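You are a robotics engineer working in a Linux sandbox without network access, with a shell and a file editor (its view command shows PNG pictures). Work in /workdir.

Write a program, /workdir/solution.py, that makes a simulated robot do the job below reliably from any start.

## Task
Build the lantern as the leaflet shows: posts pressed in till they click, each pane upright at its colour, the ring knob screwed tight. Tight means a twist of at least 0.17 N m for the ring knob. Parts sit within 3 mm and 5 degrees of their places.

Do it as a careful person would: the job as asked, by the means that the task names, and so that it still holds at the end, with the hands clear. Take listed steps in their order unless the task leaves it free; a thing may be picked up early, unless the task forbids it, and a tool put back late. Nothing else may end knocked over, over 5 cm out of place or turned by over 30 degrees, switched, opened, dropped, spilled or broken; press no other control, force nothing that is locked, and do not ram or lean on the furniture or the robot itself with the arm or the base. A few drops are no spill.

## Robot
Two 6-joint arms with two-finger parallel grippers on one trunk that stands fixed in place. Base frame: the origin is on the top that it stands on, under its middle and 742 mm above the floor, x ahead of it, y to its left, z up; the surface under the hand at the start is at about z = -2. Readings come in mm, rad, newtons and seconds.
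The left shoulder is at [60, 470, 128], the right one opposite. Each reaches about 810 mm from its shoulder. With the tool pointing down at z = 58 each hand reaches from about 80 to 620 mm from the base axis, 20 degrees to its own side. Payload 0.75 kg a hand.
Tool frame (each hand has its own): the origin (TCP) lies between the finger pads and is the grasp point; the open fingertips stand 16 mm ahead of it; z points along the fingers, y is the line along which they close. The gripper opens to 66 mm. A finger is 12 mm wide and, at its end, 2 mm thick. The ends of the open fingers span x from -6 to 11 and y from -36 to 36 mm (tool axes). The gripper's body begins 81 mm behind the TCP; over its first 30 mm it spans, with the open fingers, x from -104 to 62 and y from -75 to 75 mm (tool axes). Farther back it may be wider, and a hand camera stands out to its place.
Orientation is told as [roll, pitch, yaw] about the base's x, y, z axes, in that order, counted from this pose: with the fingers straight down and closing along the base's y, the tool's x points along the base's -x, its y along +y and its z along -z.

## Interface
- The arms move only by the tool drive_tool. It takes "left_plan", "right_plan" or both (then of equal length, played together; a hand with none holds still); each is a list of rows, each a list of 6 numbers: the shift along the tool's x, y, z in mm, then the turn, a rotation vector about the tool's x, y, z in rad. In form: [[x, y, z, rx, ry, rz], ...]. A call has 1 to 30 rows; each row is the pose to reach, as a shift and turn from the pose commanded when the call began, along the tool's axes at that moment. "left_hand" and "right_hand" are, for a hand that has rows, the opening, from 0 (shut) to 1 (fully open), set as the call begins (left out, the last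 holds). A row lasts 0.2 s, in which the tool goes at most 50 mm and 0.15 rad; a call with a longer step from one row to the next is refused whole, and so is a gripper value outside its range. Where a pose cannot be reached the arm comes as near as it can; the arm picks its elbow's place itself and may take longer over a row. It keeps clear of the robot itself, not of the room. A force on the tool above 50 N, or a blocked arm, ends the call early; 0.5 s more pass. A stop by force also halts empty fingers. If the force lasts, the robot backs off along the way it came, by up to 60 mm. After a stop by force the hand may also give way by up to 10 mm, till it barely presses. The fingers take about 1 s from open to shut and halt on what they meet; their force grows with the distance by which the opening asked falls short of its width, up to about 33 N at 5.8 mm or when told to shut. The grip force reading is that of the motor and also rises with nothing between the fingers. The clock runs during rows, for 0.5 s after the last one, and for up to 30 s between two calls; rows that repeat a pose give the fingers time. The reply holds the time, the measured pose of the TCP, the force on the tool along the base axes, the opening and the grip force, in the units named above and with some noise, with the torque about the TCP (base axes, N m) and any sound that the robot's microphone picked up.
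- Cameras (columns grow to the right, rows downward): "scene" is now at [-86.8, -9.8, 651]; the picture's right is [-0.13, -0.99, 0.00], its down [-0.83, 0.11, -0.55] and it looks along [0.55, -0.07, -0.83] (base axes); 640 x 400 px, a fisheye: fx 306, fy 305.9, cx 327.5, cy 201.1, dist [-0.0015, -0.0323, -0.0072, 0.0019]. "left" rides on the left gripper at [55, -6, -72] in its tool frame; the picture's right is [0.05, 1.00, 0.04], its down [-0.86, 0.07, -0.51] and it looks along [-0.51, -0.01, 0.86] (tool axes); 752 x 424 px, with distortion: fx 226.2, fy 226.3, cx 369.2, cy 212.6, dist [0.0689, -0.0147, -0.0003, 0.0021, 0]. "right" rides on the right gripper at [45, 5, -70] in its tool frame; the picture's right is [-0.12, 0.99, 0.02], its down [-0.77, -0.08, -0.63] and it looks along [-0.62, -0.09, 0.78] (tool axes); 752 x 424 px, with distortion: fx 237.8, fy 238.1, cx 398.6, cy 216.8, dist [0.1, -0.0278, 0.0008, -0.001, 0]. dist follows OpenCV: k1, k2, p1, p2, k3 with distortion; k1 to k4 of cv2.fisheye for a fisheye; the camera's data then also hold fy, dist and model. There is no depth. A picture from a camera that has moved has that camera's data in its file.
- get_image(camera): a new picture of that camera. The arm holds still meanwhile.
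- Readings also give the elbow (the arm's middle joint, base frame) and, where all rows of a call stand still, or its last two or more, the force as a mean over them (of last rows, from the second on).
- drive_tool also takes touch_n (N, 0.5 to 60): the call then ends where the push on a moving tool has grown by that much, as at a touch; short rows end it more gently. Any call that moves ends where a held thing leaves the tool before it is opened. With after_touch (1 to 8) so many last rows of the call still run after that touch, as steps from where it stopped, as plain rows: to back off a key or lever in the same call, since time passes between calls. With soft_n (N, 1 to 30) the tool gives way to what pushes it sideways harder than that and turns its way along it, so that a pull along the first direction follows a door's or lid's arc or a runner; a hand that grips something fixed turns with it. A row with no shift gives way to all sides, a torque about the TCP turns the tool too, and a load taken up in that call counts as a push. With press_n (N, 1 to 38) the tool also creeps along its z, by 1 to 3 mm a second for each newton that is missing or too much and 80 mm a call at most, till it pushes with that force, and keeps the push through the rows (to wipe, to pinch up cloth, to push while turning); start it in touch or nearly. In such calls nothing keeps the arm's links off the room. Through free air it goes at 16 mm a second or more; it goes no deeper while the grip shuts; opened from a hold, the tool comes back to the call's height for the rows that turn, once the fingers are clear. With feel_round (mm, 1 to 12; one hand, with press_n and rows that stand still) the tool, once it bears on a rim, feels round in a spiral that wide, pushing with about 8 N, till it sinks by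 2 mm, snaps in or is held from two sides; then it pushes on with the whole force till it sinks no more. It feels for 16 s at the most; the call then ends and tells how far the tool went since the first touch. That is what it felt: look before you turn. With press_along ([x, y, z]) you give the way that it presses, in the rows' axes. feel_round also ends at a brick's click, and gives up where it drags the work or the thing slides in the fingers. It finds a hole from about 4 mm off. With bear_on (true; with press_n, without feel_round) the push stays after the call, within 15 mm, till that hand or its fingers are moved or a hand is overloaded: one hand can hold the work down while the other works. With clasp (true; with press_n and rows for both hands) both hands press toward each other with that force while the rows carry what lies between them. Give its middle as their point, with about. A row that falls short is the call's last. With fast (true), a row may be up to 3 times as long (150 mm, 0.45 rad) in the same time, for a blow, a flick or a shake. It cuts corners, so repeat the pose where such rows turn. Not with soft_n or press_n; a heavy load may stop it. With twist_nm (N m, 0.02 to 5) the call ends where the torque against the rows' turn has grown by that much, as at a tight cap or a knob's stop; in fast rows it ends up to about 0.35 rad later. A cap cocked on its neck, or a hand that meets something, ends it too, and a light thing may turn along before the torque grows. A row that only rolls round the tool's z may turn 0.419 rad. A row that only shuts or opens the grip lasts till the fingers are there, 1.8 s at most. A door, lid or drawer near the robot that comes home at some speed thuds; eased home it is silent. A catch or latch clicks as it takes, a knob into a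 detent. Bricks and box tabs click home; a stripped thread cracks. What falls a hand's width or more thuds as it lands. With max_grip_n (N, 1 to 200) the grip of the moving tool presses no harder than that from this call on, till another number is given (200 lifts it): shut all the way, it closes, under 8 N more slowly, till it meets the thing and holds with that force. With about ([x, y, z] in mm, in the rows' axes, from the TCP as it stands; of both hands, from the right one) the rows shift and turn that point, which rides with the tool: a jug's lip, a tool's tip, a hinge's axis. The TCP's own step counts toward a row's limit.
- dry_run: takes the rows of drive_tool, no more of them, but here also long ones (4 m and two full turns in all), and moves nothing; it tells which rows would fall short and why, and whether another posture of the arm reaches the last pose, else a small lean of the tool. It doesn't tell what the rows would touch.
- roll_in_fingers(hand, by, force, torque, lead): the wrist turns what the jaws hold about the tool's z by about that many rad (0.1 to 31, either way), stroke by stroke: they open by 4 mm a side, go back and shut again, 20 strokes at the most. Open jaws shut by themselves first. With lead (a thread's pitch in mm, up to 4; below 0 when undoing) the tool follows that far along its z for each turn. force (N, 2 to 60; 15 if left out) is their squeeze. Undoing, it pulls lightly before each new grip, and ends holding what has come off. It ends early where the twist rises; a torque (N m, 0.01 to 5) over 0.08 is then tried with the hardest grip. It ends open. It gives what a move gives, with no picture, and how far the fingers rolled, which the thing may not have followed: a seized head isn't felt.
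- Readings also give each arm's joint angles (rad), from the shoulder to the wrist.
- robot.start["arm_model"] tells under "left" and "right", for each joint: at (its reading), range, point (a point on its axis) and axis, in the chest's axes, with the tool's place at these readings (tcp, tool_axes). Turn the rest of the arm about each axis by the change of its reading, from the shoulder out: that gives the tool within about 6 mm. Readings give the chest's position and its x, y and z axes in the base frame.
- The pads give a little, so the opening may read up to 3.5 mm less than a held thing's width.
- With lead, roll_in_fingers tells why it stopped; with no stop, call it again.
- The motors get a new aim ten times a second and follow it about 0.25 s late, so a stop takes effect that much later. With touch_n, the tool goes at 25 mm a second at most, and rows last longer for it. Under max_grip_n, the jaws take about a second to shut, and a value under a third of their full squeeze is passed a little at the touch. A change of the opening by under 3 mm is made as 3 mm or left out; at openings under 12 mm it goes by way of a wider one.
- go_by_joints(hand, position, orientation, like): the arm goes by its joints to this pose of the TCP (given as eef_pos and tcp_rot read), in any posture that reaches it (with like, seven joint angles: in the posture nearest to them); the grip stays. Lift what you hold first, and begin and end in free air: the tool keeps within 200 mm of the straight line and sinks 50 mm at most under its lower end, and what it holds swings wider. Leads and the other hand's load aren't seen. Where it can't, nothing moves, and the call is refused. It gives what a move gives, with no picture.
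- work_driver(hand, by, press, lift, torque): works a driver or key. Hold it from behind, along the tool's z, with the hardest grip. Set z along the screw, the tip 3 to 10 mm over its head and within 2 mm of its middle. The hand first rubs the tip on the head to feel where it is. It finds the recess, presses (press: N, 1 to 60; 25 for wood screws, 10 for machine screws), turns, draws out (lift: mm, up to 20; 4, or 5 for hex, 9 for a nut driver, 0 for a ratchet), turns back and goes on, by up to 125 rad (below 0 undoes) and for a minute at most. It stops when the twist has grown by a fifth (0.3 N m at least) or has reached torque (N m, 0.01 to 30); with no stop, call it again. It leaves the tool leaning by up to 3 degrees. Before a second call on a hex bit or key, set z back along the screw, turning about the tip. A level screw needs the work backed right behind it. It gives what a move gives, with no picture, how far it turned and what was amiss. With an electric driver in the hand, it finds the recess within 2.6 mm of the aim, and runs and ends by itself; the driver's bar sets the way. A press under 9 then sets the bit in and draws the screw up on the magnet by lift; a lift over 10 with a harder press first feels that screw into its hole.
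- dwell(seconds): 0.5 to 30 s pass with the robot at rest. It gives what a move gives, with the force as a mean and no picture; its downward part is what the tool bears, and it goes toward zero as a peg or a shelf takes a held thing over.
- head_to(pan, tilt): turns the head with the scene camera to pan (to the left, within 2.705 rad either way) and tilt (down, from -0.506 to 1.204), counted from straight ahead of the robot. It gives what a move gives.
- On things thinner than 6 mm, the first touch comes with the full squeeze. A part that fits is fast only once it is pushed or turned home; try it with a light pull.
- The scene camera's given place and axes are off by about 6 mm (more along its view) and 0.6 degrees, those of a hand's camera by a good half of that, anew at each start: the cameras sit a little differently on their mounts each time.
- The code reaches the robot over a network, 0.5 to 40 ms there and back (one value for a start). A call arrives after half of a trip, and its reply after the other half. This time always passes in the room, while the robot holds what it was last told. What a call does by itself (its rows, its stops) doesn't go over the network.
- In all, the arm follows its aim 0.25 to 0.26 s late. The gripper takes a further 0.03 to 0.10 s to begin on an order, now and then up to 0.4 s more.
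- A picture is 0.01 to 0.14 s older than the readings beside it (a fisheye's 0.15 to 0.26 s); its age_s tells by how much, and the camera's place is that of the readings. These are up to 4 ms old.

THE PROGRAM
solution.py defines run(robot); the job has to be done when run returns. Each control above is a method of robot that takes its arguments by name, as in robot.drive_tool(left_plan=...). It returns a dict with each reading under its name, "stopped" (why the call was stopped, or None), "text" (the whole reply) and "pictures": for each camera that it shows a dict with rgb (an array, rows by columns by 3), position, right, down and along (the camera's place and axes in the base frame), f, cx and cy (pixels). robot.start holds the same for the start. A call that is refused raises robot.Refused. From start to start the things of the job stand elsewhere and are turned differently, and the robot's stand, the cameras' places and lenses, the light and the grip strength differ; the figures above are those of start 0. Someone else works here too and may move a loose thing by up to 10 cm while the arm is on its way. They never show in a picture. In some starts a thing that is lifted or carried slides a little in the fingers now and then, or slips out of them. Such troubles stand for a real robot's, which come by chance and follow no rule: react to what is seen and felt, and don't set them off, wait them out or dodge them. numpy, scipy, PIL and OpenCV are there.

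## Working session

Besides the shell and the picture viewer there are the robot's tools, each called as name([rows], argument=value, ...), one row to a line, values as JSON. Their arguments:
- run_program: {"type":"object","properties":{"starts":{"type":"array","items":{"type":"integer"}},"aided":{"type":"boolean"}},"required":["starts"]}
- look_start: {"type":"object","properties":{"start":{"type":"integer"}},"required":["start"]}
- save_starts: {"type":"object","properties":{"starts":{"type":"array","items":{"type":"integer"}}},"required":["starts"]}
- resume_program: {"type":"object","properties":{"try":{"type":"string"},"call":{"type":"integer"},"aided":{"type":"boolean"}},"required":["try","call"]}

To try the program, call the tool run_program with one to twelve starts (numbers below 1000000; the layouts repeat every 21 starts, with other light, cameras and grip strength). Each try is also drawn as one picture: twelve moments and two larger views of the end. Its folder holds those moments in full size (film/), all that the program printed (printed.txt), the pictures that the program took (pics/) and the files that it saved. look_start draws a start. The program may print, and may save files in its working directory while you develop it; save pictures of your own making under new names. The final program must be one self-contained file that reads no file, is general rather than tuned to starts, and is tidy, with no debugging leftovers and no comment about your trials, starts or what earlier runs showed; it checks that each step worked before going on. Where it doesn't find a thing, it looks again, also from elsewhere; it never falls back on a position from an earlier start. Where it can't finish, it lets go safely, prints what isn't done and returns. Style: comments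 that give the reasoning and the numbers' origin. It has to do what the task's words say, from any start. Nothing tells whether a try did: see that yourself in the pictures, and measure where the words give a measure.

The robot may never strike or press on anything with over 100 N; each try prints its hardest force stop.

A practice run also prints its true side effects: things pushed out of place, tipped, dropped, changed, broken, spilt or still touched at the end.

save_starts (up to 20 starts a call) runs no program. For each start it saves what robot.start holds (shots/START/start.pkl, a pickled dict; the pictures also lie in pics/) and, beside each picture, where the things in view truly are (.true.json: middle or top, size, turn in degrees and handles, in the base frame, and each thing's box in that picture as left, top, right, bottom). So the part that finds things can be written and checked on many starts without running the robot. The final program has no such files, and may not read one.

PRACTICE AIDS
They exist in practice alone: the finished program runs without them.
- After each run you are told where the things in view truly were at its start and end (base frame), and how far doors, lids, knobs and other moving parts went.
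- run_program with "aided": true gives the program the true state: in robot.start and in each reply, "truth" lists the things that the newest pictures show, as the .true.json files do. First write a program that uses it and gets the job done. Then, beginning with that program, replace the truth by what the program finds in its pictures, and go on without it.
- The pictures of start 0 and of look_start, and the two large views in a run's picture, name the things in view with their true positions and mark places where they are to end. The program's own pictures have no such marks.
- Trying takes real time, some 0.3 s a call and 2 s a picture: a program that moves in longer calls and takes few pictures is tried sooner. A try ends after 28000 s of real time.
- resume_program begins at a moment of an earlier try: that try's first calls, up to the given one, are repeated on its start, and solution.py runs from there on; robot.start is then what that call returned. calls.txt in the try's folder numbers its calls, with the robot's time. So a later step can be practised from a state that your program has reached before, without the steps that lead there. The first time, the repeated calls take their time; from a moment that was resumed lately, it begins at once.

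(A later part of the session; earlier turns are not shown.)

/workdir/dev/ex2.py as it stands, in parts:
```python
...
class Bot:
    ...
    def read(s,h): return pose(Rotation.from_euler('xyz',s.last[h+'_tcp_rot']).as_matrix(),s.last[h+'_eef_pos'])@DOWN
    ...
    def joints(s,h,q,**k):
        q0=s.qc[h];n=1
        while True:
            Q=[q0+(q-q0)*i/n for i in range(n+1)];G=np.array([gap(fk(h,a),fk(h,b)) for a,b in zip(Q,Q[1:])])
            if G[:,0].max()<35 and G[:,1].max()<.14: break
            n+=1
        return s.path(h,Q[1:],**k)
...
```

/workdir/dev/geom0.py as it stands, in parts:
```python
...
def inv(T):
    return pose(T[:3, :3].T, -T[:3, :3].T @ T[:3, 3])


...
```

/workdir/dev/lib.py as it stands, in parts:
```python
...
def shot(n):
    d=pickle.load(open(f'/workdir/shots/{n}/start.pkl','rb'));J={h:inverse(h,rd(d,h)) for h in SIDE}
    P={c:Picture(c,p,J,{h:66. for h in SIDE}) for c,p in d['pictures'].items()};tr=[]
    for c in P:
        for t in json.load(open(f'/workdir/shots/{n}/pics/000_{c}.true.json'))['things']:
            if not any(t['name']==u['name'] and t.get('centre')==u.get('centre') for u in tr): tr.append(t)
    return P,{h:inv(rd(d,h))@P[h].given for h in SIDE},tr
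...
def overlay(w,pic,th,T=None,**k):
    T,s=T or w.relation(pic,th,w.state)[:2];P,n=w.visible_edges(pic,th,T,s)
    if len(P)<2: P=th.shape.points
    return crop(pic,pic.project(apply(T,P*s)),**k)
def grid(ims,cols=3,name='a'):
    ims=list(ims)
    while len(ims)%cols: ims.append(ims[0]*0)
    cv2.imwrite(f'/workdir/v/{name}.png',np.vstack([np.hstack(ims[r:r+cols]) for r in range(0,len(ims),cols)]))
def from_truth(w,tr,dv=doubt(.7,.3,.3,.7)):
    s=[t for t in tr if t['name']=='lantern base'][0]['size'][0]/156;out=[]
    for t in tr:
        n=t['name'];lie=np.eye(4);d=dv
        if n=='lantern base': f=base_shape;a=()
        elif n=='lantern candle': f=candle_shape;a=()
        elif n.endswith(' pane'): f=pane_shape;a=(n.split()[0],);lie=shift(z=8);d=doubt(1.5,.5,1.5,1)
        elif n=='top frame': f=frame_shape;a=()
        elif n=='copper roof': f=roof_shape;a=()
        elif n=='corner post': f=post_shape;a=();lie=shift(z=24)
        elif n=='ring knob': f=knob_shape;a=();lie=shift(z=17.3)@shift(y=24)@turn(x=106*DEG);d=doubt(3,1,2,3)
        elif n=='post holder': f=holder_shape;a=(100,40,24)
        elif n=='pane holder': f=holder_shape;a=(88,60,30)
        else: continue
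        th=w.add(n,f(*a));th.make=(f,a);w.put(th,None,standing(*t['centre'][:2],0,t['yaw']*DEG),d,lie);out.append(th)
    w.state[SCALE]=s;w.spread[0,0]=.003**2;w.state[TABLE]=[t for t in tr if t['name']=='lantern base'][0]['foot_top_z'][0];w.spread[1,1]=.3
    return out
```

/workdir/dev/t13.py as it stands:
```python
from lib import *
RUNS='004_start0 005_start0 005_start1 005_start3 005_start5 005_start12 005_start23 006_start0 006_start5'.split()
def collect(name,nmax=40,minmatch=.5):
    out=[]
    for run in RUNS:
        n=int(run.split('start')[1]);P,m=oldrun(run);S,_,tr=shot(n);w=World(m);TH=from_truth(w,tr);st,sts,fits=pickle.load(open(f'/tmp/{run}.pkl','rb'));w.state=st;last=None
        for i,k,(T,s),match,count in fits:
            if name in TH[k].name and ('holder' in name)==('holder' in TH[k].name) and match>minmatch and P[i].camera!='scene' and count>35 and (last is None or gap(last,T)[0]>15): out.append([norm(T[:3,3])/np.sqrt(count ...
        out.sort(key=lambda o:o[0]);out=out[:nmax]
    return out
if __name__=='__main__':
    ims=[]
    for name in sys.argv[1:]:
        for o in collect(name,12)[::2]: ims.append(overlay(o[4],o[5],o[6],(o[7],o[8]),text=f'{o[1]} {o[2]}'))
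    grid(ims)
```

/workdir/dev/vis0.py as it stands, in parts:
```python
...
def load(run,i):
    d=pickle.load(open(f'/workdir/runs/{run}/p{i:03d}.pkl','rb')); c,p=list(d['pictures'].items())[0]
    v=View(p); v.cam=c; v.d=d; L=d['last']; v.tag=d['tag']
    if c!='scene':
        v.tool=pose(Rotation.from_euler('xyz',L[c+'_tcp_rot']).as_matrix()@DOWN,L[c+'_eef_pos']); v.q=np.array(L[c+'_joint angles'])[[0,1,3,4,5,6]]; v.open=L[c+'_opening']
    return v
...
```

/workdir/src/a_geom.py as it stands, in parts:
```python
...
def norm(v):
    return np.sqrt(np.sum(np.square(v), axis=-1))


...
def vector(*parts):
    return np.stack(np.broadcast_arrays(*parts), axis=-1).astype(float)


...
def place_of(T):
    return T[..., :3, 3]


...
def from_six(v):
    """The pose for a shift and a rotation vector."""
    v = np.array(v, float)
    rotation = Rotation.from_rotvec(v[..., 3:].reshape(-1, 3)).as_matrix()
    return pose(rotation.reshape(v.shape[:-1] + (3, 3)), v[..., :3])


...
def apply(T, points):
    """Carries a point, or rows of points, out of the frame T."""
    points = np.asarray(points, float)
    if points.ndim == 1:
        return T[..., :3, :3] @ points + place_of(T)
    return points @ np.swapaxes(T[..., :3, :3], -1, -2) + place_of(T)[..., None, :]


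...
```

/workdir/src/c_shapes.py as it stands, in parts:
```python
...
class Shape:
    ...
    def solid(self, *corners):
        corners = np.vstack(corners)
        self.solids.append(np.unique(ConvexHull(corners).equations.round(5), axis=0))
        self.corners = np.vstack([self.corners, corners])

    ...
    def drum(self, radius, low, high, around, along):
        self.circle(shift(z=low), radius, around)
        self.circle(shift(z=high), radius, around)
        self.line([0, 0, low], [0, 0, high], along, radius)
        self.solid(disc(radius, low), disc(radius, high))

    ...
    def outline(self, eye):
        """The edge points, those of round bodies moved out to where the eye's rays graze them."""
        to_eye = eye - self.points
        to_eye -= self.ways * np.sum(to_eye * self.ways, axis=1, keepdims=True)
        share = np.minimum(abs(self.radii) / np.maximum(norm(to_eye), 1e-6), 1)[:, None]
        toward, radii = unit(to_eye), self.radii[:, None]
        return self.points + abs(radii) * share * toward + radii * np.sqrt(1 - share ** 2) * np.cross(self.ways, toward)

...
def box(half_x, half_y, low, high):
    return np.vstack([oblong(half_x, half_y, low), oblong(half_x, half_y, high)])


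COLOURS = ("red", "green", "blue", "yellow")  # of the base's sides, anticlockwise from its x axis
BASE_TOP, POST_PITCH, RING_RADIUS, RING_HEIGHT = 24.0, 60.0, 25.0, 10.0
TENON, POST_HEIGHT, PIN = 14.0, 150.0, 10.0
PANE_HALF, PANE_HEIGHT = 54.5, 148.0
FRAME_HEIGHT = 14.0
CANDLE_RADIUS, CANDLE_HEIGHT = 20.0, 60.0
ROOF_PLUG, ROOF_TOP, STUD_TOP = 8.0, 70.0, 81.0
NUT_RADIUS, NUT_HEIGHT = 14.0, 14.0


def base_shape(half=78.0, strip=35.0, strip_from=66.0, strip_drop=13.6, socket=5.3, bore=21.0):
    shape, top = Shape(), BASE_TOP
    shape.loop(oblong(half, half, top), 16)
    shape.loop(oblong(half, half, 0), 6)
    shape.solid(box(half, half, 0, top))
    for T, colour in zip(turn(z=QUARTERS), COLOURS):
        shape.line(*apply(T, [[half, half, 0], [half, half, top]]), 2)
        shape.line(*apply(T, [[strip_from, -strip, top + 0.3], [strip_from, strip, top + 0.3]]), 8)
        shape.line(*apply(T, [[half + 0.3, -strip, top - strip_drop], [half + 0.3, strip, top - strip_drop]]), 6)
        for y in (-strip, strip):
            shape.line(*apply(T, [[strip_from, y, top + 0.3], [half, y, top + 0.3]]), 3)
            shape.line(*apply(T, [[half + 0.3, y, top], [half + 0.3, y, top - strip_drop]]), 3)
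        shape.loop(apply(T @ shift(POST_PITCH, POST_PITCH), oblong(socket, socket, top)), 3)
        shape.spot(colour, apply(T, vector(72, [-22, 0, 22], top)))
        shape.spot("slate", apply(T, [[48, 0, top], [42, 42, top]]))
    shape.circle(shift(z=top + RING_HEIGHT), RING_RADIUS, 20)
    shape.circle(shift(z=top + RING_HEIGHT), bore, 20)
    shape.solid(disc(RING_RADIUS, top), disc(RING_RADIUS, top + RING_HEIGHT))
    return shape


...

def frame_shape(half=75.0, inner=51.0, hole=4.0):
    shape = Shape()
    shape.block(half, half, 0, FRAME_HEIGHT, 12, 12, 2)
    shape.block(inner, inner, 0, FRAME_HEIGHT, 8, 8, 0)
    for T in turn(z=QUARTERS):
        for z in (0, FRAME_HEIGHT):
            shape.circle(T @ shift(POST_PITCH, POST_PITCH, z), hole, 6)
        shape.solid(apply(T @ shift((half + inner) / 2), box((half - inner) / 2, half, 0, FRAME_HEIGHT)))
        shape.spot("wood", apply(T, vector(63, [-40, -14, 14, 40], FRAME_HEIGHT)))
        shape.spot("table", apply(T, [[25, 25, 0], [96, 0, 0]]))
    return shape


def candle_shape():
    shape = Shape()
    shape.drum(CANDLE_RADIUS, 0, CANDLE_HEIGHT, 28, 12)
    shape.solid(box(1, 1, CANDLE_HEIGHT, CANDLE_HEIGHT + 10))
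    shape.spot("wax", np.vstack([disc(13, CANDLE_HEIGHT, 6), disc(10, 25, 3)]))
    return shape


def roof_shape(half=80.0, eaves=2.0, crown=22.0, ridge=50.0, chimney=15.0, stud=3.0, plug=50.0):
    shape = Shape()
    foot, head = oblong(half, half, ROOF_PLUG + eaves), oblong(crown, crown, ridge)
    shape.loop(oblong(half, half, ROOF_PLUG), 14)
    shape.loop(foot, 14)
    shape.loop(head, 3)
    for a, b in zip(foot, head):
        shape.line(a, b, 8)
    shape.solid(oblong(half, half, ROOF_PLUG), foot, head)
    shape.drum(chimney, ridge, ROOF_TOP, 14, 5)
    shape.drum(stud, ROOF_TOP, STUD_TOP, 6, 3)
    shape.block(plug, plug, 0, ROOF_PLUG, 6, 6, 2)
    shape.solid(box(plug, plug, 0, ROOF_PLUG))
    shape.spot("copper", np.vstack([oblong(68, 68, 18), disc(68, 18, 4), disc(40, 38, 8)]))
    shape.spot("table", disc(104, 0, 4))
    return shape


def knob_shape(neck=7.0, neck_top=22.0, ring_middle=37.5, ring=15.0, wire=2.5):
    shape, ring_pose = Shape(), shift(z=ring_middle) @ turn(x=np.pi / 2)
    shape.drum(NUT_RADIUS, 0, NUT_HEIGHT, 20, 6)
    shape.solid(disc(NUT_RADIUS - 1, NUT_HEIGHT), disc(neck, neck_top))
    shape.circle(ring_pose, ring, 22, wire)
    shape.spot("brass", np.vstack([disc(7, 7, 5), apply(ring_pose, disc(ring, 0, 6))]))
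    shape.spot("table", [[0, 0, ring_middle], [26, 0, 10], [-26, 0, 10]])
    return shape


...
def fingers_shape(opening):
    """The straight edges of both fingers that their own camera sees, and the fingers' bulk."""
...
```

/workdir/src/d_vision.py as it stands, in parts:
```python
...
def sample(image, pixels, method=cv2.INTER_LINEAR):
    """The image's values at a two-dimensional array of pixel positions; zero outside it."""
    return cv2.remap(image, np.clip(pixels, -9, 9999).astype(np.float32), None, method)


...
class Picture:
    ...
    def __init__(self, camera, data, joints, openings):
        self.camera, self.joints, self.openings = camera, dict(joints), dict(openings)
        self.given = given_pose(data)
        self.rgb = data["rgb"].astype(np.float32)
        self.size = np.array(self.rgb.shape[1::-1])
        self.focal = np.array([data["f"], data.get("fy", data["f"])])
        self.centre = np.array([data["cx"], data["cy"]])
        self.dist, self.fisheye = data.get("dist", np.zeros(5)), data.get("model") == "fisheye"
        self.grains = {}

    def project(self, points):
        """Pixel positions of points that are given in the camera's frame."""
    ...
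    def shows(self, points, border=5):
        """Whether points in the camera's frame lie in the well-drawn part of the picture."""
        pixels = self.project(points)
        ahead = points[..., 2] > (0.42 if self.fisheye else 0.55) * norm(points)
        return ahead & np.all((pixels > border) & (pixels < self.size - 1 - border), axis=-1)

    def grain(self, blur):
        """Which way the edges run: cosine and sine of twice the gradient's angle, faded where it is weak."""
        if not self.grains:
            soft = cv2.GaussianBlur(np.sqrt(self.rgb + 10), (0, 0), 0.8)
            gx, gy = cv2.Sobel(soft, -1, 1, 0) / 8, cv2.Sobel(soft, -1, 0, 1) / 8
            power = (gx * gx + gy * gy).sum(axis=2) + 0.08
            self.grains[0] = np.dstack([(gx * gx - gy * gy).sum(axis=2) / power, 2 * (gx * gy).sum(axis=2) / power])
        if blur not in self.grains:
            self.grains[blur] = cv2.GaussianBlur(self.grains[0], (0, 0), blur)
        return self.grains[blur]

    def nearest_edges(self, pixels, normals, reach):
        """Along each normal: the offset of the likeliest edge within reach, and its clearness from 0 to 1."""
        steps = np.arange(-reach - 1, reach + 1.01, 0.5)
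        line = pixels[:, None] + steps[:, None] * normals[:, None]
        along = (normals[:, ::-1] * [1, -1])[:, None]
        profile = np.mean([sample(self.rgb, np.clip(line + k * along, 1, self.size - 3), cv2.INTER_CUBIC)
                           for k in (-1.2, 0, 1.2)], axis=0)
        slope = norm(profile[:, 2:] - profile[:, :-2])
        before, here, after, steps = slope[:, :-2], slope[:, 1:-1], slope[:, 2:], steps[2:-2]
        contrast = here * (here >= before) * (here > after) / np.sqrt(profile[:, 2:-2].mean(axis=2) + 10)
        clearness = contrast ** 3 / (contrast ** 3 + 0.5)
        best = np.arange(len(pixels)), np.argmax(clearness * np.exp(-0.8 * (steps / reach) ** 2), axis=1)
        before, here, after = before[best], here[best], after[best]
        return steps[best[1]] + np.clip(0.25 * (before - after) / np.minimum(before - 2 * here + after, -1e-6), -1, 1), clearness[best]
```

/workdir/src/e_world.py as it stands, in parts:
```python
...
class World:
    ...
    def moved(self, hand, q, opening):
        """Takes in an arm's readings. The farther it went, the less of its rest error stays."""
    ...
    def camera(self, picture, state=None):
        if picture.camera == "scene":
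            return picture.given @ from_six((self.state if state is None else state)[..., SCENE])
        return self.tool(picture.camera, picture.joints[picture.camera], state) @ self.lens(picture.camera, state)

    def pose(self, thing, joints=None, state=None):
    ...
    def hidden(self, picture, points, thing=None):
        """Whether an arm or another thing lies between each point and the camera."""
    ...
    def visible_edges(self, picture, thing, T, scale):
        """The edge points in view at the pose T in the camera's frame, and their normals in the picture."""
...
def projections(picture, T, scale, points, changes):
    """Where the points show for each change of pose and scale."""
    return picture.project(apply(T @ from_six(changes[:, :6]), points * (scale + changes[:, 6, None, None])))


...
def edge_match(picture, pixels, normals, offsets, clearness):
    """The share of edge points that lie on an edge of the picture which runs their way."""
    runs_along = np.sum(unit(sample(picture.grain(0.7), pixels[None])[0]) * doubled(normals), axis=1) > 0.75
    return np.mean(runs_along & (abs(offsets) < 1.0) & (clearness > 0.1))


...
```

View /workdir/v/a.png

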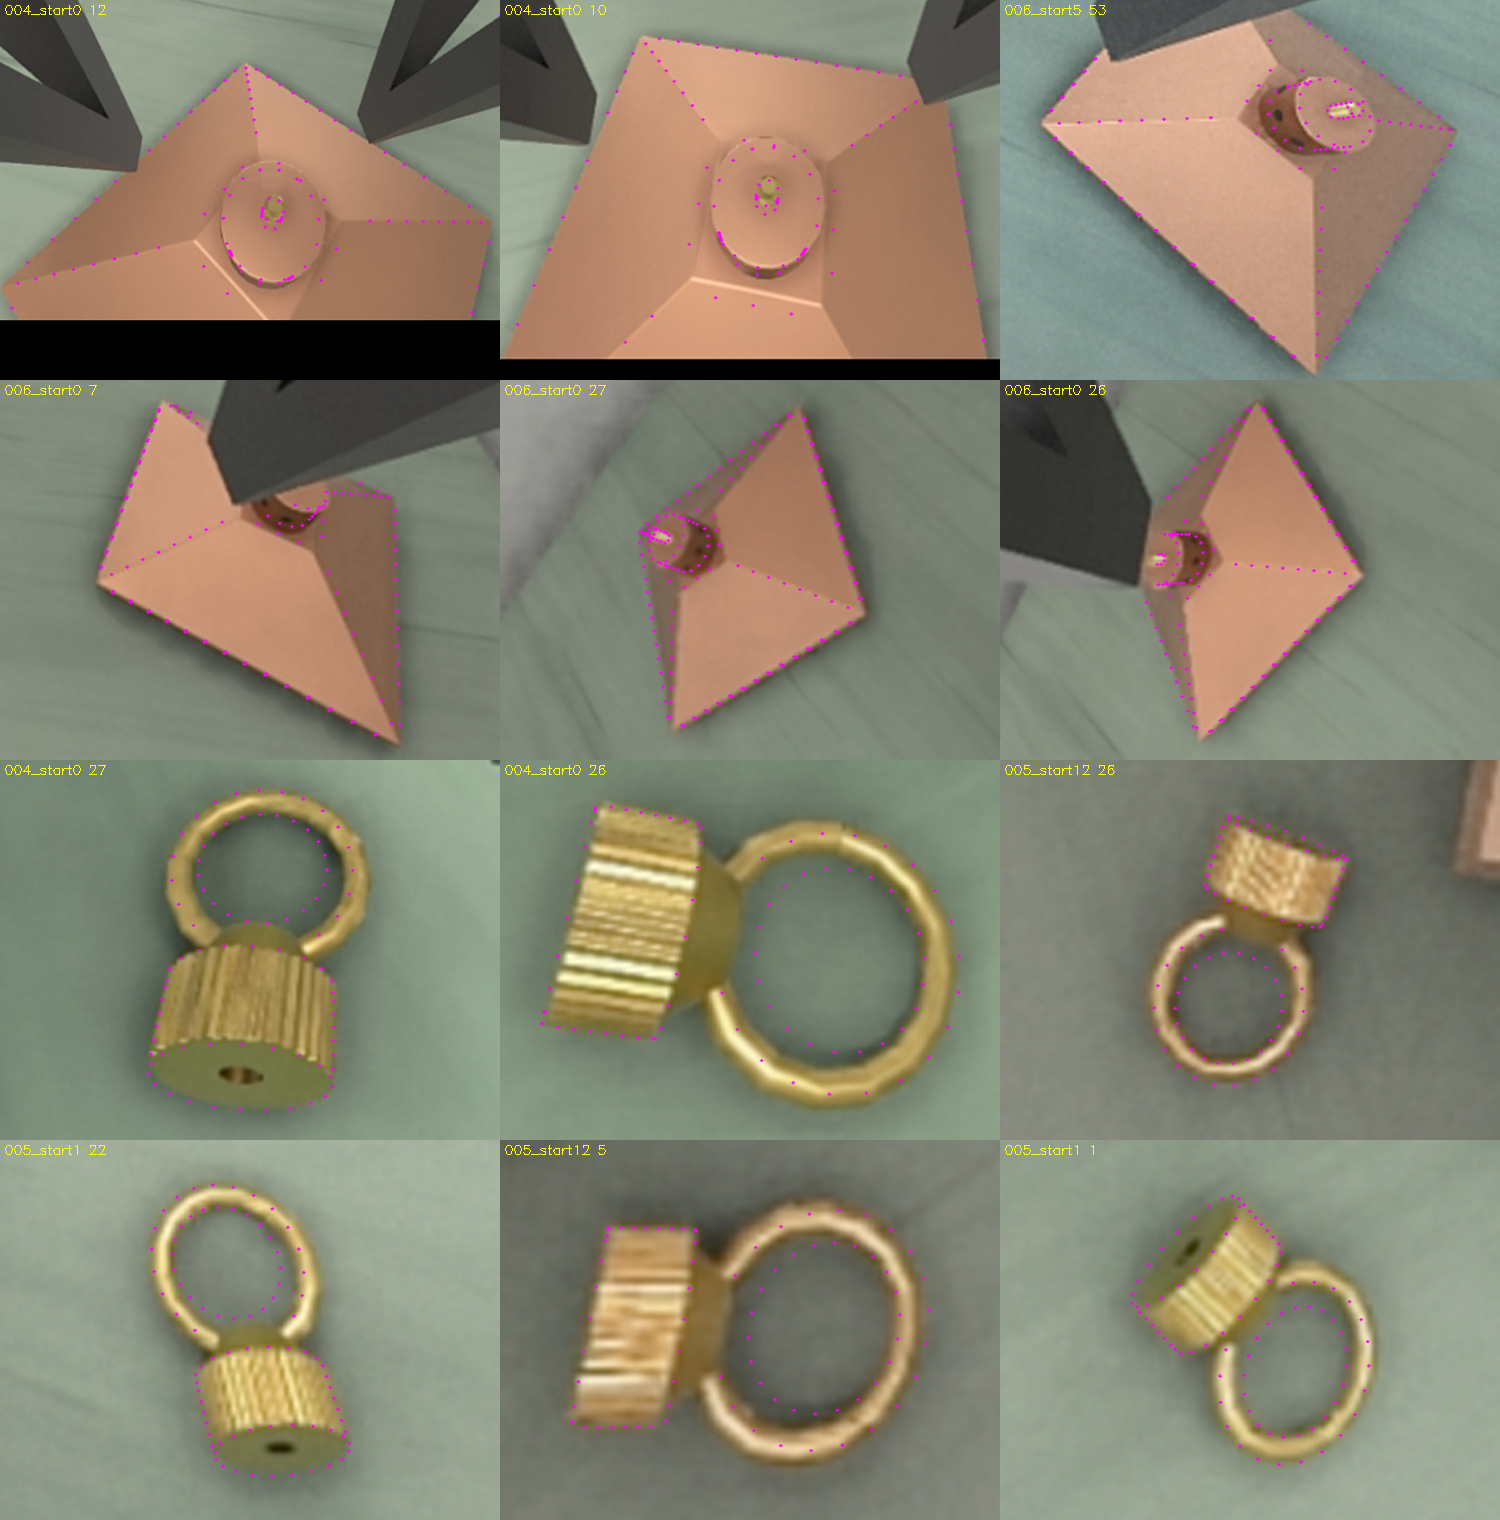

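```bash
cd /workdir/dev && sed -i 's/ring_middle=37.5, ring=15.0, wire=2.5/ring_middle=35.5, ring=16.0, wire=2.0/; s/crown=22.0/crown=18.0/' ../src/c_shapes.py && cat > t14.py <<'E'
import lib,inspect
from t13 import *
def fitshape(obs,consts,prior=[.6]*3+[.004]*3+[.0015],skip=()):
    f,a=obs[0][6].make;par={k:v.default for k,v in inspect.signature(f).parameters.items() if isinstance(v.default,float) and k not in skip}
    if f is holder_shape: par=dict(zip(('half_x','half_y','height'),a));a=()
    par.update({k:getattr(lib,k) for k in consts});p0=dict(par)
    def mk(p):
        for k in consts: setattr(lib,k,p[k])
        return f(*a,**{k:v for k,v in p.items() if k not in consts})
    K=len(par);N=len(obs);X=np.zeros((N,7))
    for R in(5,4,3,3,2,2,1.5,1.5):
        sh=[mk({**par,k:par[k]+.01}) for k in par];s0=mk(par);H=np.zeros((K+7*N,)*2);g=np.zeros(K+7*N);M=[]
        for j,o in enumerate(obs):
            w,p,th=o[4:7];T=o[7]@from_six(X[j,:6]);s=o[8]+X[j,6];th.shape=s0;eye=place_of(inv(T))/s
            P,n=w.visible_edges(p,th,T,s);A=s0.outline(eye);idx=[np.argmin(norm(A-x)) for x in P]
            if len(P)<5: continue
            px=projections(p,T,s,P,1e-4*np.eye(8,7,-1));J=np.zeros((len(P),K+7*N));J[:,K+7*j:K+7*j+7]=np.sum((px[1:]-px[0])*n,2).T/1e-4
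            for k in range(K): J[:,k]=np.sum((p.project(apply(T,sh[k].outline(eye)[idx]*s))-px[0])*n,1)/.01
            off,c=p.nearest_edges(px[0],n,R);wt=c/(1+(off/(.4*R))**2)**2*4;H+=J.T@(J*wt[:,None]);g+=J.T@(wt*off);M.append(edge_match(p,px[0],n,off,c))
        pr=1/np.r_[[2.]*K,prior*N]**2;cur=np.r_[[par[k]-p0[k] for k in par],X.ravel()];C=np.linalg.inv(H+np.diag(pr));x=C@(g-pr*cur)
        for i,k in enumerate(par): par[k]+=x[i]
        X+=x[K:].reshape(N,7)
    print(obs[0][6].name,N,' '.join(f'{k}={v:.2f}({np.sqrt(C[i,i]):.2f})' for i,(k,v) in enumerate(par.items())),np.median(M),np.median(X,0))
    for j,o in enumerate(obs): o[7]=o[7]@from_six(X[j,:6]);o[8]+=X[j,6]
    return obs
if __name__=='__main__':
  ims=[]
  for name,c in[('base',['BASE_TOP','POST_PITCH','RING_RADIUS','RING_HEIGHT']),('frame',['FRAME_HEIGHT']),('post',['POST_HEIGHT','PIN']),(' pane',['PANE_HALF','PANE_HEIGHT']),('candle',['CANDLE_RADIUS','CANDLE_HEIGHT']),('roof',['ROOF_PLUG','ROOF_TOP','STUD_TOP']),('knob',['NUT_RADIUS','NUT_HEIGHT']),('post holder',[]),('pane holder',[])]:
    obs=fitshape(collect(name,25,.3),c,**({'prior':[2]*3+[.05]*3+[.002]} if name=='knob' else {}))
    for o in obs[:2 if name in('post',' pane','candle') else 1]: ims.append(overlay(o[4],o[5],o[6],(o[7],o[8]),text=f'{o[1]} {o[2]}'))
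  grid(ims)
E
python t14.py
```

```text
lantern base 25 half=78.18(0.09) strip=34.93(0.04) strip_from=66.07(0.08) strip_drop=11.62(0.08) socket=5.34(0.01) bore=20.93(0.03) BASE_TOP=23.86(0.23) POST_PITCH=59.98(0.07) RING_RADIUS=25.00(0.03) RING_HEIGHT=10.22(0.05) 0.9620253164556962 [ 0.01  0.01  0.02  0.    0.   -0.    0.  ]
top frame 25 half=74.88(0.04) inner=50.44(0.03) hole=4.09(0.03) FRAME_HEIGHT=13.50(0.08) 0.9565217391304348 [-0.02 -0.02  0.45 -0.   -0.    0.    0.  ]
corner post 25 half=9.95(0.01) core=5.00(2.00) groove=2.59(0.02) mouth=4.30(2.00) lead=4.00(2.00) chamfer=1.55(0.05) pin=3.35(0.03) POST_HEIGHT=150.04(0.17) PIN=10.23(0.06) 0.8869565217391304 [ 0.   -0.04 -0.01  0.    0.   -0.   -0.  ]
blue pane 25 half=1.98(0.02) PANE_HALF=54.40(0.10) PANE_HEIGHT=147.99(0.17) 0.896551724137931 [-0.   -0.03  0.02 -0.   -0.   -0.    0.  ]
lantern candle 25 CANDLE_RADIUS=19.89(0.02) CANDLE_HEIGHT=64.56(0.11) 0.9846153846153847 [ 0.11  0.18 -0.22 -0.    0.   -0.   -0.  ]
copper roof 25 half=80.24(0.05) eaves=0.03(0.06) crown=19.52(0.08) ridge=45.58(0.18) chimney=16.81(0.03) stud=2.44(0.05) plug=50.00(2.00) ROOF_PLUG=10.04(0.17) ROOF_TOP=69.27(0.17) STUD_TOP=79.72(0.20) 0.8789473684210526 [-0.03  0.05 -0.05 -0.    0.    0.   -0.  ]
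ring knob 25 neck=7.00(2.00) neck_top=22.00(2.00) ring_middle=34.66(0.08) ring=16.44(0.04) wire=1.29(0.02) NUT_RADIUS=13.68(0.04) NUT_HEIGHT=13.02(0.05) 0.7945205479452054 [-0.03  0.03  0.5   0.01 -0.    0.01  0.  ]
post holder 25 half_x=100.33(0.08) half_y=39.98(0.06) height=23.08(0.08) 0.9310344827586207 [-0.14  0.26  0.29 -0.   -0.   -0.   -0.  ]
pane holder 25 half_x=88.10(0.09) half_y=59.99(0.06) height=29.04(0.11) 0.8627450980392157 [ 0.12  0.19  0.2  -0.    0.   -0.    0.  ]
```

View /workdir/v/a.png

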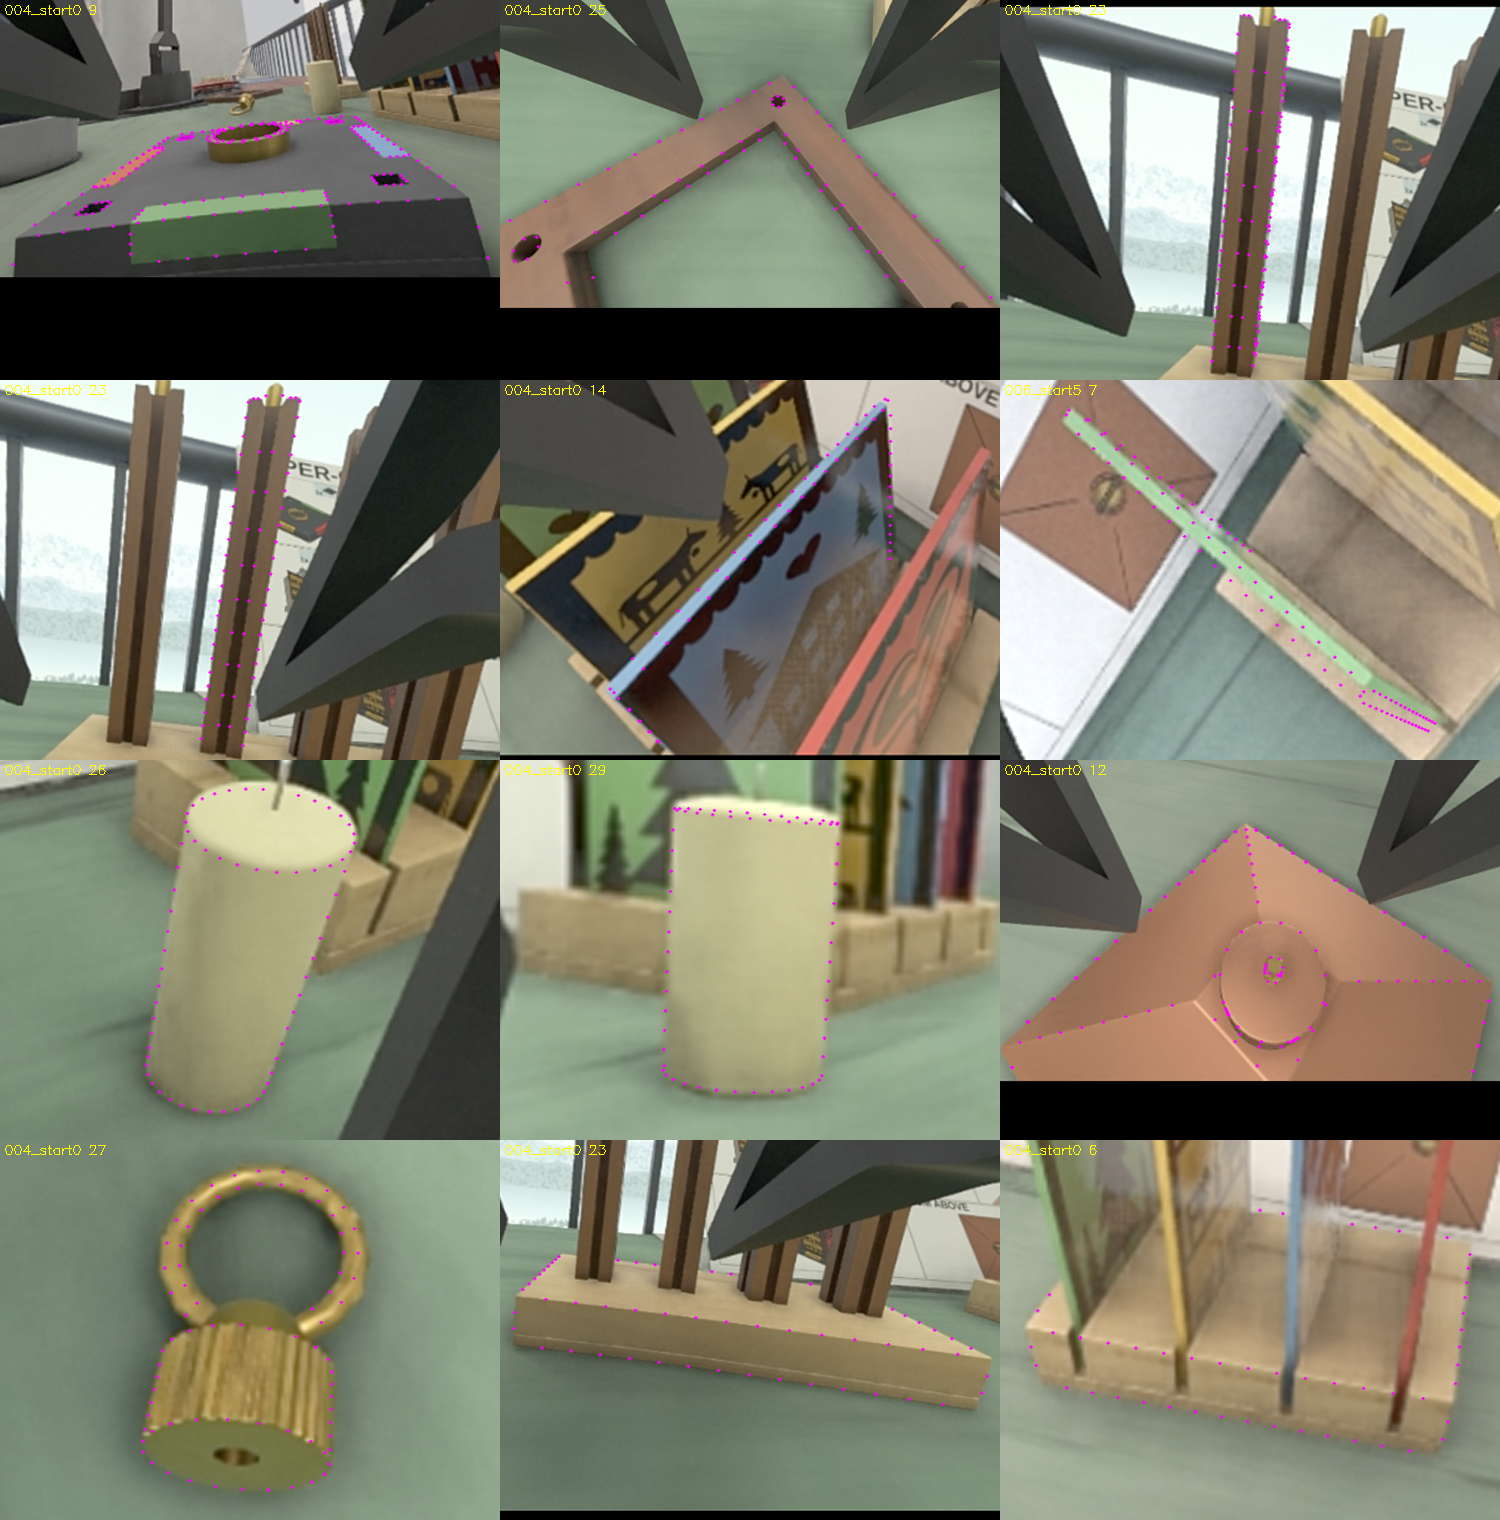

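```bash
cd /workdir/dev && python - <<'E'
import re
s=open('../src/c_shapes.py').read()
s=s.replace('CANDLE_RADIUS, CANDLE_HEIGHT = 20.0, 60.0','CANDLE_RADIUS, CANDLE_HEIGHT = 20.0, 70.0').replace('= 8.0, 70.0, 81.0','= 8.0, 69.5, 80.5').replace('strip_drop=13.6','strip_drop=11.7').replace('inner=51.0, hole=4.0','inner=50.4, hole=4.1').replace('crown=18.0, ridge=50.0, chimney=15.0, stud=3.0','crown=19.7, ridge=46.0, chimney=17.0, stud=2.7').replace('ring_middle=35.5, ring=16.0, wire=2.0','ring_middle=35.0, ring=16.5, wire=2.0').replace('NUT_RADIUS, NUT_HEIGHT = 14.0, 14.0','NUT_RADIUS, NUT_HEIGHT = 13.8, 13.5')
s=s.replace('''    shape.drum(CANDLE_RADIUS, 0, CANDLE_HEIGHT, 28, 12)
    shape.solid(box(1, 1, CANDLE_HEIGHT, CANDLE_HEIGHT + 10))
''','''    shape.drum(CANDLE_RADIUS, chamfer, CANDLE_HEIGHT - chamfer, 28, 12)
''').replace('def candle_shape():','def candle_shape(chamfer=1.0):')
open('../src/c_shapes.py','w').write(s)
s=open('../src/d_vision.py').read()
s=s.replace('''        self.size = np.array''','''        # Colour counts more than brightness for edges: shading and highlights change only the latter.
        self.vivid = 2.2 * self.rgb - 1.4 * self.rgb.mean(axis=2, keepdims=True)
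        self.size = np.array''').replace('sample(self.rgb, np.clip(line','sample(self.vivid, np.clip(line').replace('''            soft = cv2.GaussianBlur(np.sqrt(self.rgb + 10), (0, 0), 0.8)
''','''            soft = cv2.GaussianBlur(self.vivid, (0, 0), 0.8)
''').replace('.sum(axis=2) + 0.08','.sum(axis=2) + 0.4 * (soft.mean(axis=2) + 10)').replace('np.sqrt(profile[:, 2:-2].mean(axis=2) + 10)','np.sqrt(abs(profile[:, 2:-2].mean(axis=2)) + 10)').replace('contrast ** 3 + 0.5','contrast ** 3 + 1')
open('../src/d_vision.py','w').write(s)
E
python t14.py | cut -c1-230 &
cat > t15.py <<'E'
from lib import *
D=[]
for n in range(40):
    S,m,tr=shot(n);w=World(m);TH=from_truth(w,tr)
    for h in SIDE:
        w.moved(h,S[h].joints[h],66);w.fingers.shape=fingers_shape(66);w.put(w.fingers,h,np.eye(4),np.zeros(6));w.see(S[h],w.fingers)
    for c,p in S.items():
        ok=[w.see(p,t,.65) for t in sorted(TH,key=lambda t:t.name!='lantern base') if t.name in('lantern base','top frame','copper roof','post holder')]
        if not any(ok): continue
        C=inv(w.camera(p));img=cv2.GaussianBlur(p.rgb,(0,0),.7)
        for t in TH:
            for k,P in t.shape.spots.items():
                if t.name=='ring knob' and k=='brass':P=P[:5]
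                if t.name.endswith(' pane'): P=vector(np.linspace(-45,45,7),0,148);k='p'+k
                X=apply(w.pose(t),P*w.scale);v=p.shows(apply(C,X))&~w.hidden(p,X,t)
                if v.sum()>1: D.append((n,c,k if t.name!='corner post' else 'post',np.median(sample(img,p.project(apply(C,X[v]))[None])[0],0)))
pickle.dump(D,open('/tmp/cols.pkl','wb'))
E
python t15.py; wait; cat > t16.py <<'E'
from lib import *
D=pickle.load(open('/tmp/cols.pkl','rb'));K=sorted({d[2] for d in D})
tab={}
for n,c,k,v in D:
    if k=='table': tab.setdefault((n,c),[]).append(v)
def ft(v): l=np.log(np.array(v)+12);return vector(l[...,0]-l[...,1],(l[...,0]+l[...,1])/2-l[...,2],l.mean(-1))
for sc in(1,0):
  for k in K:
    E=[d for d in D if d[2]==k and (d[1]=='scene')==sc and d[:2] in tab];F=ft([d[3] for d in E]);G=F-ft([np.median(tab[d[:2]],0) for d in E])
    print(sc,k.ljust(8),len(E),F.mean(0),F.std(0),'rel',G.mean(0),G.std(0))
E
python t16.py
```

```text
lantern base 25 half=78.18(0.09) strip=34.95(0.04) strip_from=66.03(0.08) strip_drop=11.61(0.08) socket=5.34(0.01) bore=20.93(0.03) BASE_TOP=23.85(0.23) POST_PITCH=59.98(0.07) RING_RADIUS=25.01(0.03) RING_HEIGHT=10.22(0.05) 0.9860
top frame 25 half=74.95(0.04) inner=50.39(0.03) hole=4.10(0.03) FRAME_HEIGHT=13.36(0.08) 0.96 [ 0.05 -0.03  0.48 -0.   -0.   -0.    0.  ]
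corner post 25 half=9.95(0.01) core=5.00(2.00) groove=2.59(0.02) mouth=4.30(2.00) lead=4.00(2.00) chamfer=1.52(0.05) pin=3.33(0.03) POST_HEIGHT=150.04(0.17) PIN=10.23(0.06) 0.9 [ 0.   -0.03 -0.    0.    0.   -0.   -0.  ]
blue pane 25 half=2.00(0.02) PANE_HALF=54.39(0.10) PANE_HEIGHT=147.95(0.17) 0.9310344827586207 [ 0.   -0.02  0.04  0.   -0.   -0.    0.  ]
lantern candle 25 chamfer=-1.02(0.23) CANDLE_RADIUS=19.90(0.02) CANDLE_HEIGHT=63.83(0.41) 0.9846153846153847 [ 0.08  0.06 -0.2  -0.    0.   -0.   -0.  ]
copper roof 25 half=80.24(0.05) eaves=0.05(0.06) crown=20.03(0.06) ridge=45.50(0.17) chimney=16.89(0.03) stud=2.57(0.05) plug=50.00(2.00) ROOF_PLUG=9.87(0.17) ROOF_TOP=69.17(0.17) STUD_TOP=79.68(0.20) 0.8743169398907104 [-0.02  0.
ring knob 25 neck=7.00(2.00) neck_top=22.00(2.00) ring_middle=34.50(0.08) ring=16.61(0.04) wire=1.31(0.02) NUT_RADIUS=13.79(0.03) NUT_HEIGHT=12.97(0.05) 0.8153846153846154 [-0.09  0.14  0.46 -0.01 -0.01  0.    0.  ]
post holder 25 half_x=100.31(0.08) half_y=39.99(0.06) height=23.16(0.08) 0.9607843137254902 [-0.1   0.23  0.26  0.   -0.   -0.   -0.  ]
pane holder 25 half_x=88.12(0.09) half_y=59.99(0.06) height=29.00(0.10) 0.8679245283018868 [ 0.12  0.19  0.21 -0.    0.   -0.    0.  ]
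1 blue     40 [-0.3  -0.37  4.9 ] [0.05 0.05 0.12] rel [-0.14 -0.43  0.48] [0.04 0.06 0.12]
1 brass    40 [0.15 0.65 4.57] [0.05 0.08 0.27] rel [0.31 0.59 0.15] [0.05 0.08 0.29]
1 copper   39 [0.34 0.46 4.52] [0.07 0.08 0.19] rel [0.51 0.41 0.1 ] [0.06 0.07 0.15]
1 green    40 [-0.29  0.26  4.76] [0.05 0.04 0.12] rel [-0.13  0.21  0.34] [0.03 0.04 0.12]
1 pblue    36 [-0.16 -0.17  4.62] [0.09 0.06 0.18] rel [ 0.   -0.22  0.2 ] [0.08 0.08 0.13]
1 pgreen   37 [-0.14  0.17  4.6 ] [0.09 0.1  0.25] rel [0.03 0.12 0.18] [0.08 0.09 0.24]
1 pine     76 [0.18 0.36 4.63] [0.04 0.05 0.2 ] rel [0.34 0.3  0.21] [0.04 0.04 0.2 ]
1 post     159 [0.29 0.49 3.83] [0.05 0.08 0.11] rel [ 0.46  0.44 -0.6 ] [0.05 0.08 0.14]
1 pred     39 [0.31 0.27 4.51] [0.1  0.09 0.19] rel [0.47 0.21 0.09] [0.1  0.07 0.19]
1 pyellow  38 [0.11 0.46 4.66] [0.06 0.12 0.16] rel [0.27 0.4  0.24] [0.06 0.1  0.13]
1 red      40 [0.75 0.55 4.59] [0.07 0.11 0.12] rel [0.92 0.5  0.16] [0.08 0.1  0.11]
1 slate    40 [-0.01 -0.03  4.35] [0.04 0.04 0.11] rel [ 0.15 -0.09 -0.07] [0.03 0.04 0.11]
1 table    119 [-0.17  0.05  4.42] [0.05 0.05 0.18] rel [-0. -0.  0.] [0.01 0.01 0.09]
1 wax      40 [0.07 0.26 5.17] [0.04 0.05 0.14] rel [0.23 0.21 0.75] [0.04 0.05 0.14]
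1 wood     40 [0.27 0.37 4.48] [0.05 0.06 0.14] rel [0.43 0.32 0.06] [0.04 0.06 0.12]
1 yellow   40 [0.2  0.87 4.89] [0.05 0.12 0.12] rel [0.36 0.81 0.47] [0.05 0.1  0.11]
0 blue     35 [-0.3  -0.36  5.21] [0.05 0.06 0.1 ] rel [-0.13 -0.41  0.41] [0.03 0.06 0.14]
0 brass    33 [0.15 0.66 4.85] [0.05 0.1  0.22] rel [0.32 0.61 0.08] [0.05 0.09 0.19]
0 copper   17 [0.34 0.45 4.73] [0.06 0.06 0.17] rel [0.51 0.38 0.06] [0.05 0.06 0.15]
0 green    36 [-0.28  0.27  5.08] [0.05 0.05 0.11] rel [-0.11  0.22  0.29] [0.04 0.04 0.12]
0 pblue    21 [-0.13 -0.13  4.79] [0.24 0.14 0.3 ] rel [ 0.04 -0.18  0.1 ] [0.21 0.16 0.33]
0 pgreen   26 [-0.13  0.31  4.8 ] [0.13 0.23 0.29] rel [0.04 0.26 0.07] [0.13 0.23 0.32]
0 pine     87 [0.16 0.36 5.02] [0.05 0.06 0.15] rel [0.34 0.31 0.25] [0.04 0.05 0.17]
0 post     142 [0.29 0.49 4.02] [0.05 0.09 0.29] rel [ 0.46  0.44 -0.78] [0.05 0.11 0.3 ]
0 pred     23 [0.39 0.32 4.82] [0.16 0.1  0.2 ] rel [0.57 0.26 0.11] [0.17 0.11 0.15]
0 pyellow  21 [0.1  0.51 4.88] [0.1  0.19 0.25] rel [0.27 0.47 0.16] [0.09 0.2  0.24]
0 red      27 [0.76 0.56 4.88] [0.08 0.11 0.12] rel [0.93 0.51 0.08] [0.07 0.1  0.12]
0 slate    46 [-0.01 -0.03  4.69] [0.04 0.04 0.12] rel [ 0.16 -0.08 -0.1 ] [0.03 0.03 0.13]
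0 table    86 [-0.17  0.05  4.78] [0.05 0.05 0.18] rel [-0. -0. -0.] [0.01 0.   0.05]
0 wax      28 [0.04 0.23 5.38] [0.04 0.07 0.11] rel [0.21 0.17 0.65] [0.03 0.05 0.18]
0 wood     41 [0.27 0.36 4.8 ] [0.05 0.06 0.13] rel [ 0.44  0.31 -0.03] [0.04 0.07 0.12]
0 yellow   28 [0.12 0.8  5.18] [0.06 0.12 0.1 ] rel [0.31 0.76 0.36] [0.05 0.12 0.12]
```

```bash
cd /workdir && python - <<'E'
import pickle,re,glob,collections
C=collections.Counter();K=collections.Counter();ex={}
for f in glob.glob('runs/00[4-9]*/log.pkl'):
    for r in pickle.load(open(f,'rb')):
        o=r.get('o') if isinstance(r,dict) else None
        if not o: continue
        for k in o: K[k]+=1;ex[k]=o[k]
        for l in o['text'].split('\n'):
            if not re.match(r'(left_|right_|time|chest|head)',l): C[(re.sub(r'-?\d+\.?\d*','#',l)[:420],str(o['stopped'])[:12])]+=1
for k,v in C.most_common(14): print(v,k)
print({k:ex[k] for k in K if not k.startswith(('left_','right_','text','truth','chest'))})
E
python - <<'E'
import cv2,numpy as np
I=[cv2.imread(f'/workdir/shots/{n}/pics/000_scene.png') for n in (19,20,9,5)]
cv2.imwrite('/workdir/v/a.png',np.vstack([np.hstack(I[:2]),np.hstack(I[2:])]))
E
```

```text
526 ("right joints allow a turn about the tool's z of: [#, #]", 'None')
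275 ("left joints allow a turn about the tool's z of: [#, #]", 'None')
54 ('stops so far: #, the hardest at # N', 'None')
6 ("right joints allow a turn about the tool's z of: [#, #]", 'stopped in r')
6 ('stops so far: #, the hardest at # N', 'stopped in r')
6 ('stopped in row # (right hand): the force on the tool passed its limit at # N (the readings are from after the stop); the commanded pose is now the measured one', 'stopped in r')
1 ('the left tool went since the first touch: [#, #, #]', 'None')
{'stopped': None, 'time': 60.5, "left joints allow a turn about the tool's z of": [2.967, -2.967], 'head pan, tilt': [-0.002, 1.152], "right joints allow a turn about the tool's z of": [2.967, -2.967], 'stops so far': '7, the hardest at 71 N', 'stopped in row 11 (right hand)': 'the force on the tool passed its limit at 53 N (the readings are from after the stop); the commanded pose is now the measured one', 'stopped in row 13 (right hand)': 'the force on the tool passed its limit at 59 N (the readings are from after the stop); the commanded pose is now the measured one', 'the left tool went since the first touch': [-0.3, 0.7, -2.2], 'stopped in row 4 (right hand)': 'the force on the tool passed its limit at 68 N (the readings are from after the stop); the commanded pose is now the measured one', 'stopped in row 3 (right hand)': 'the force on the tool passed its limit at 68 N (the readings are from after the stop); the commanded pose is now the measured one'}
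```

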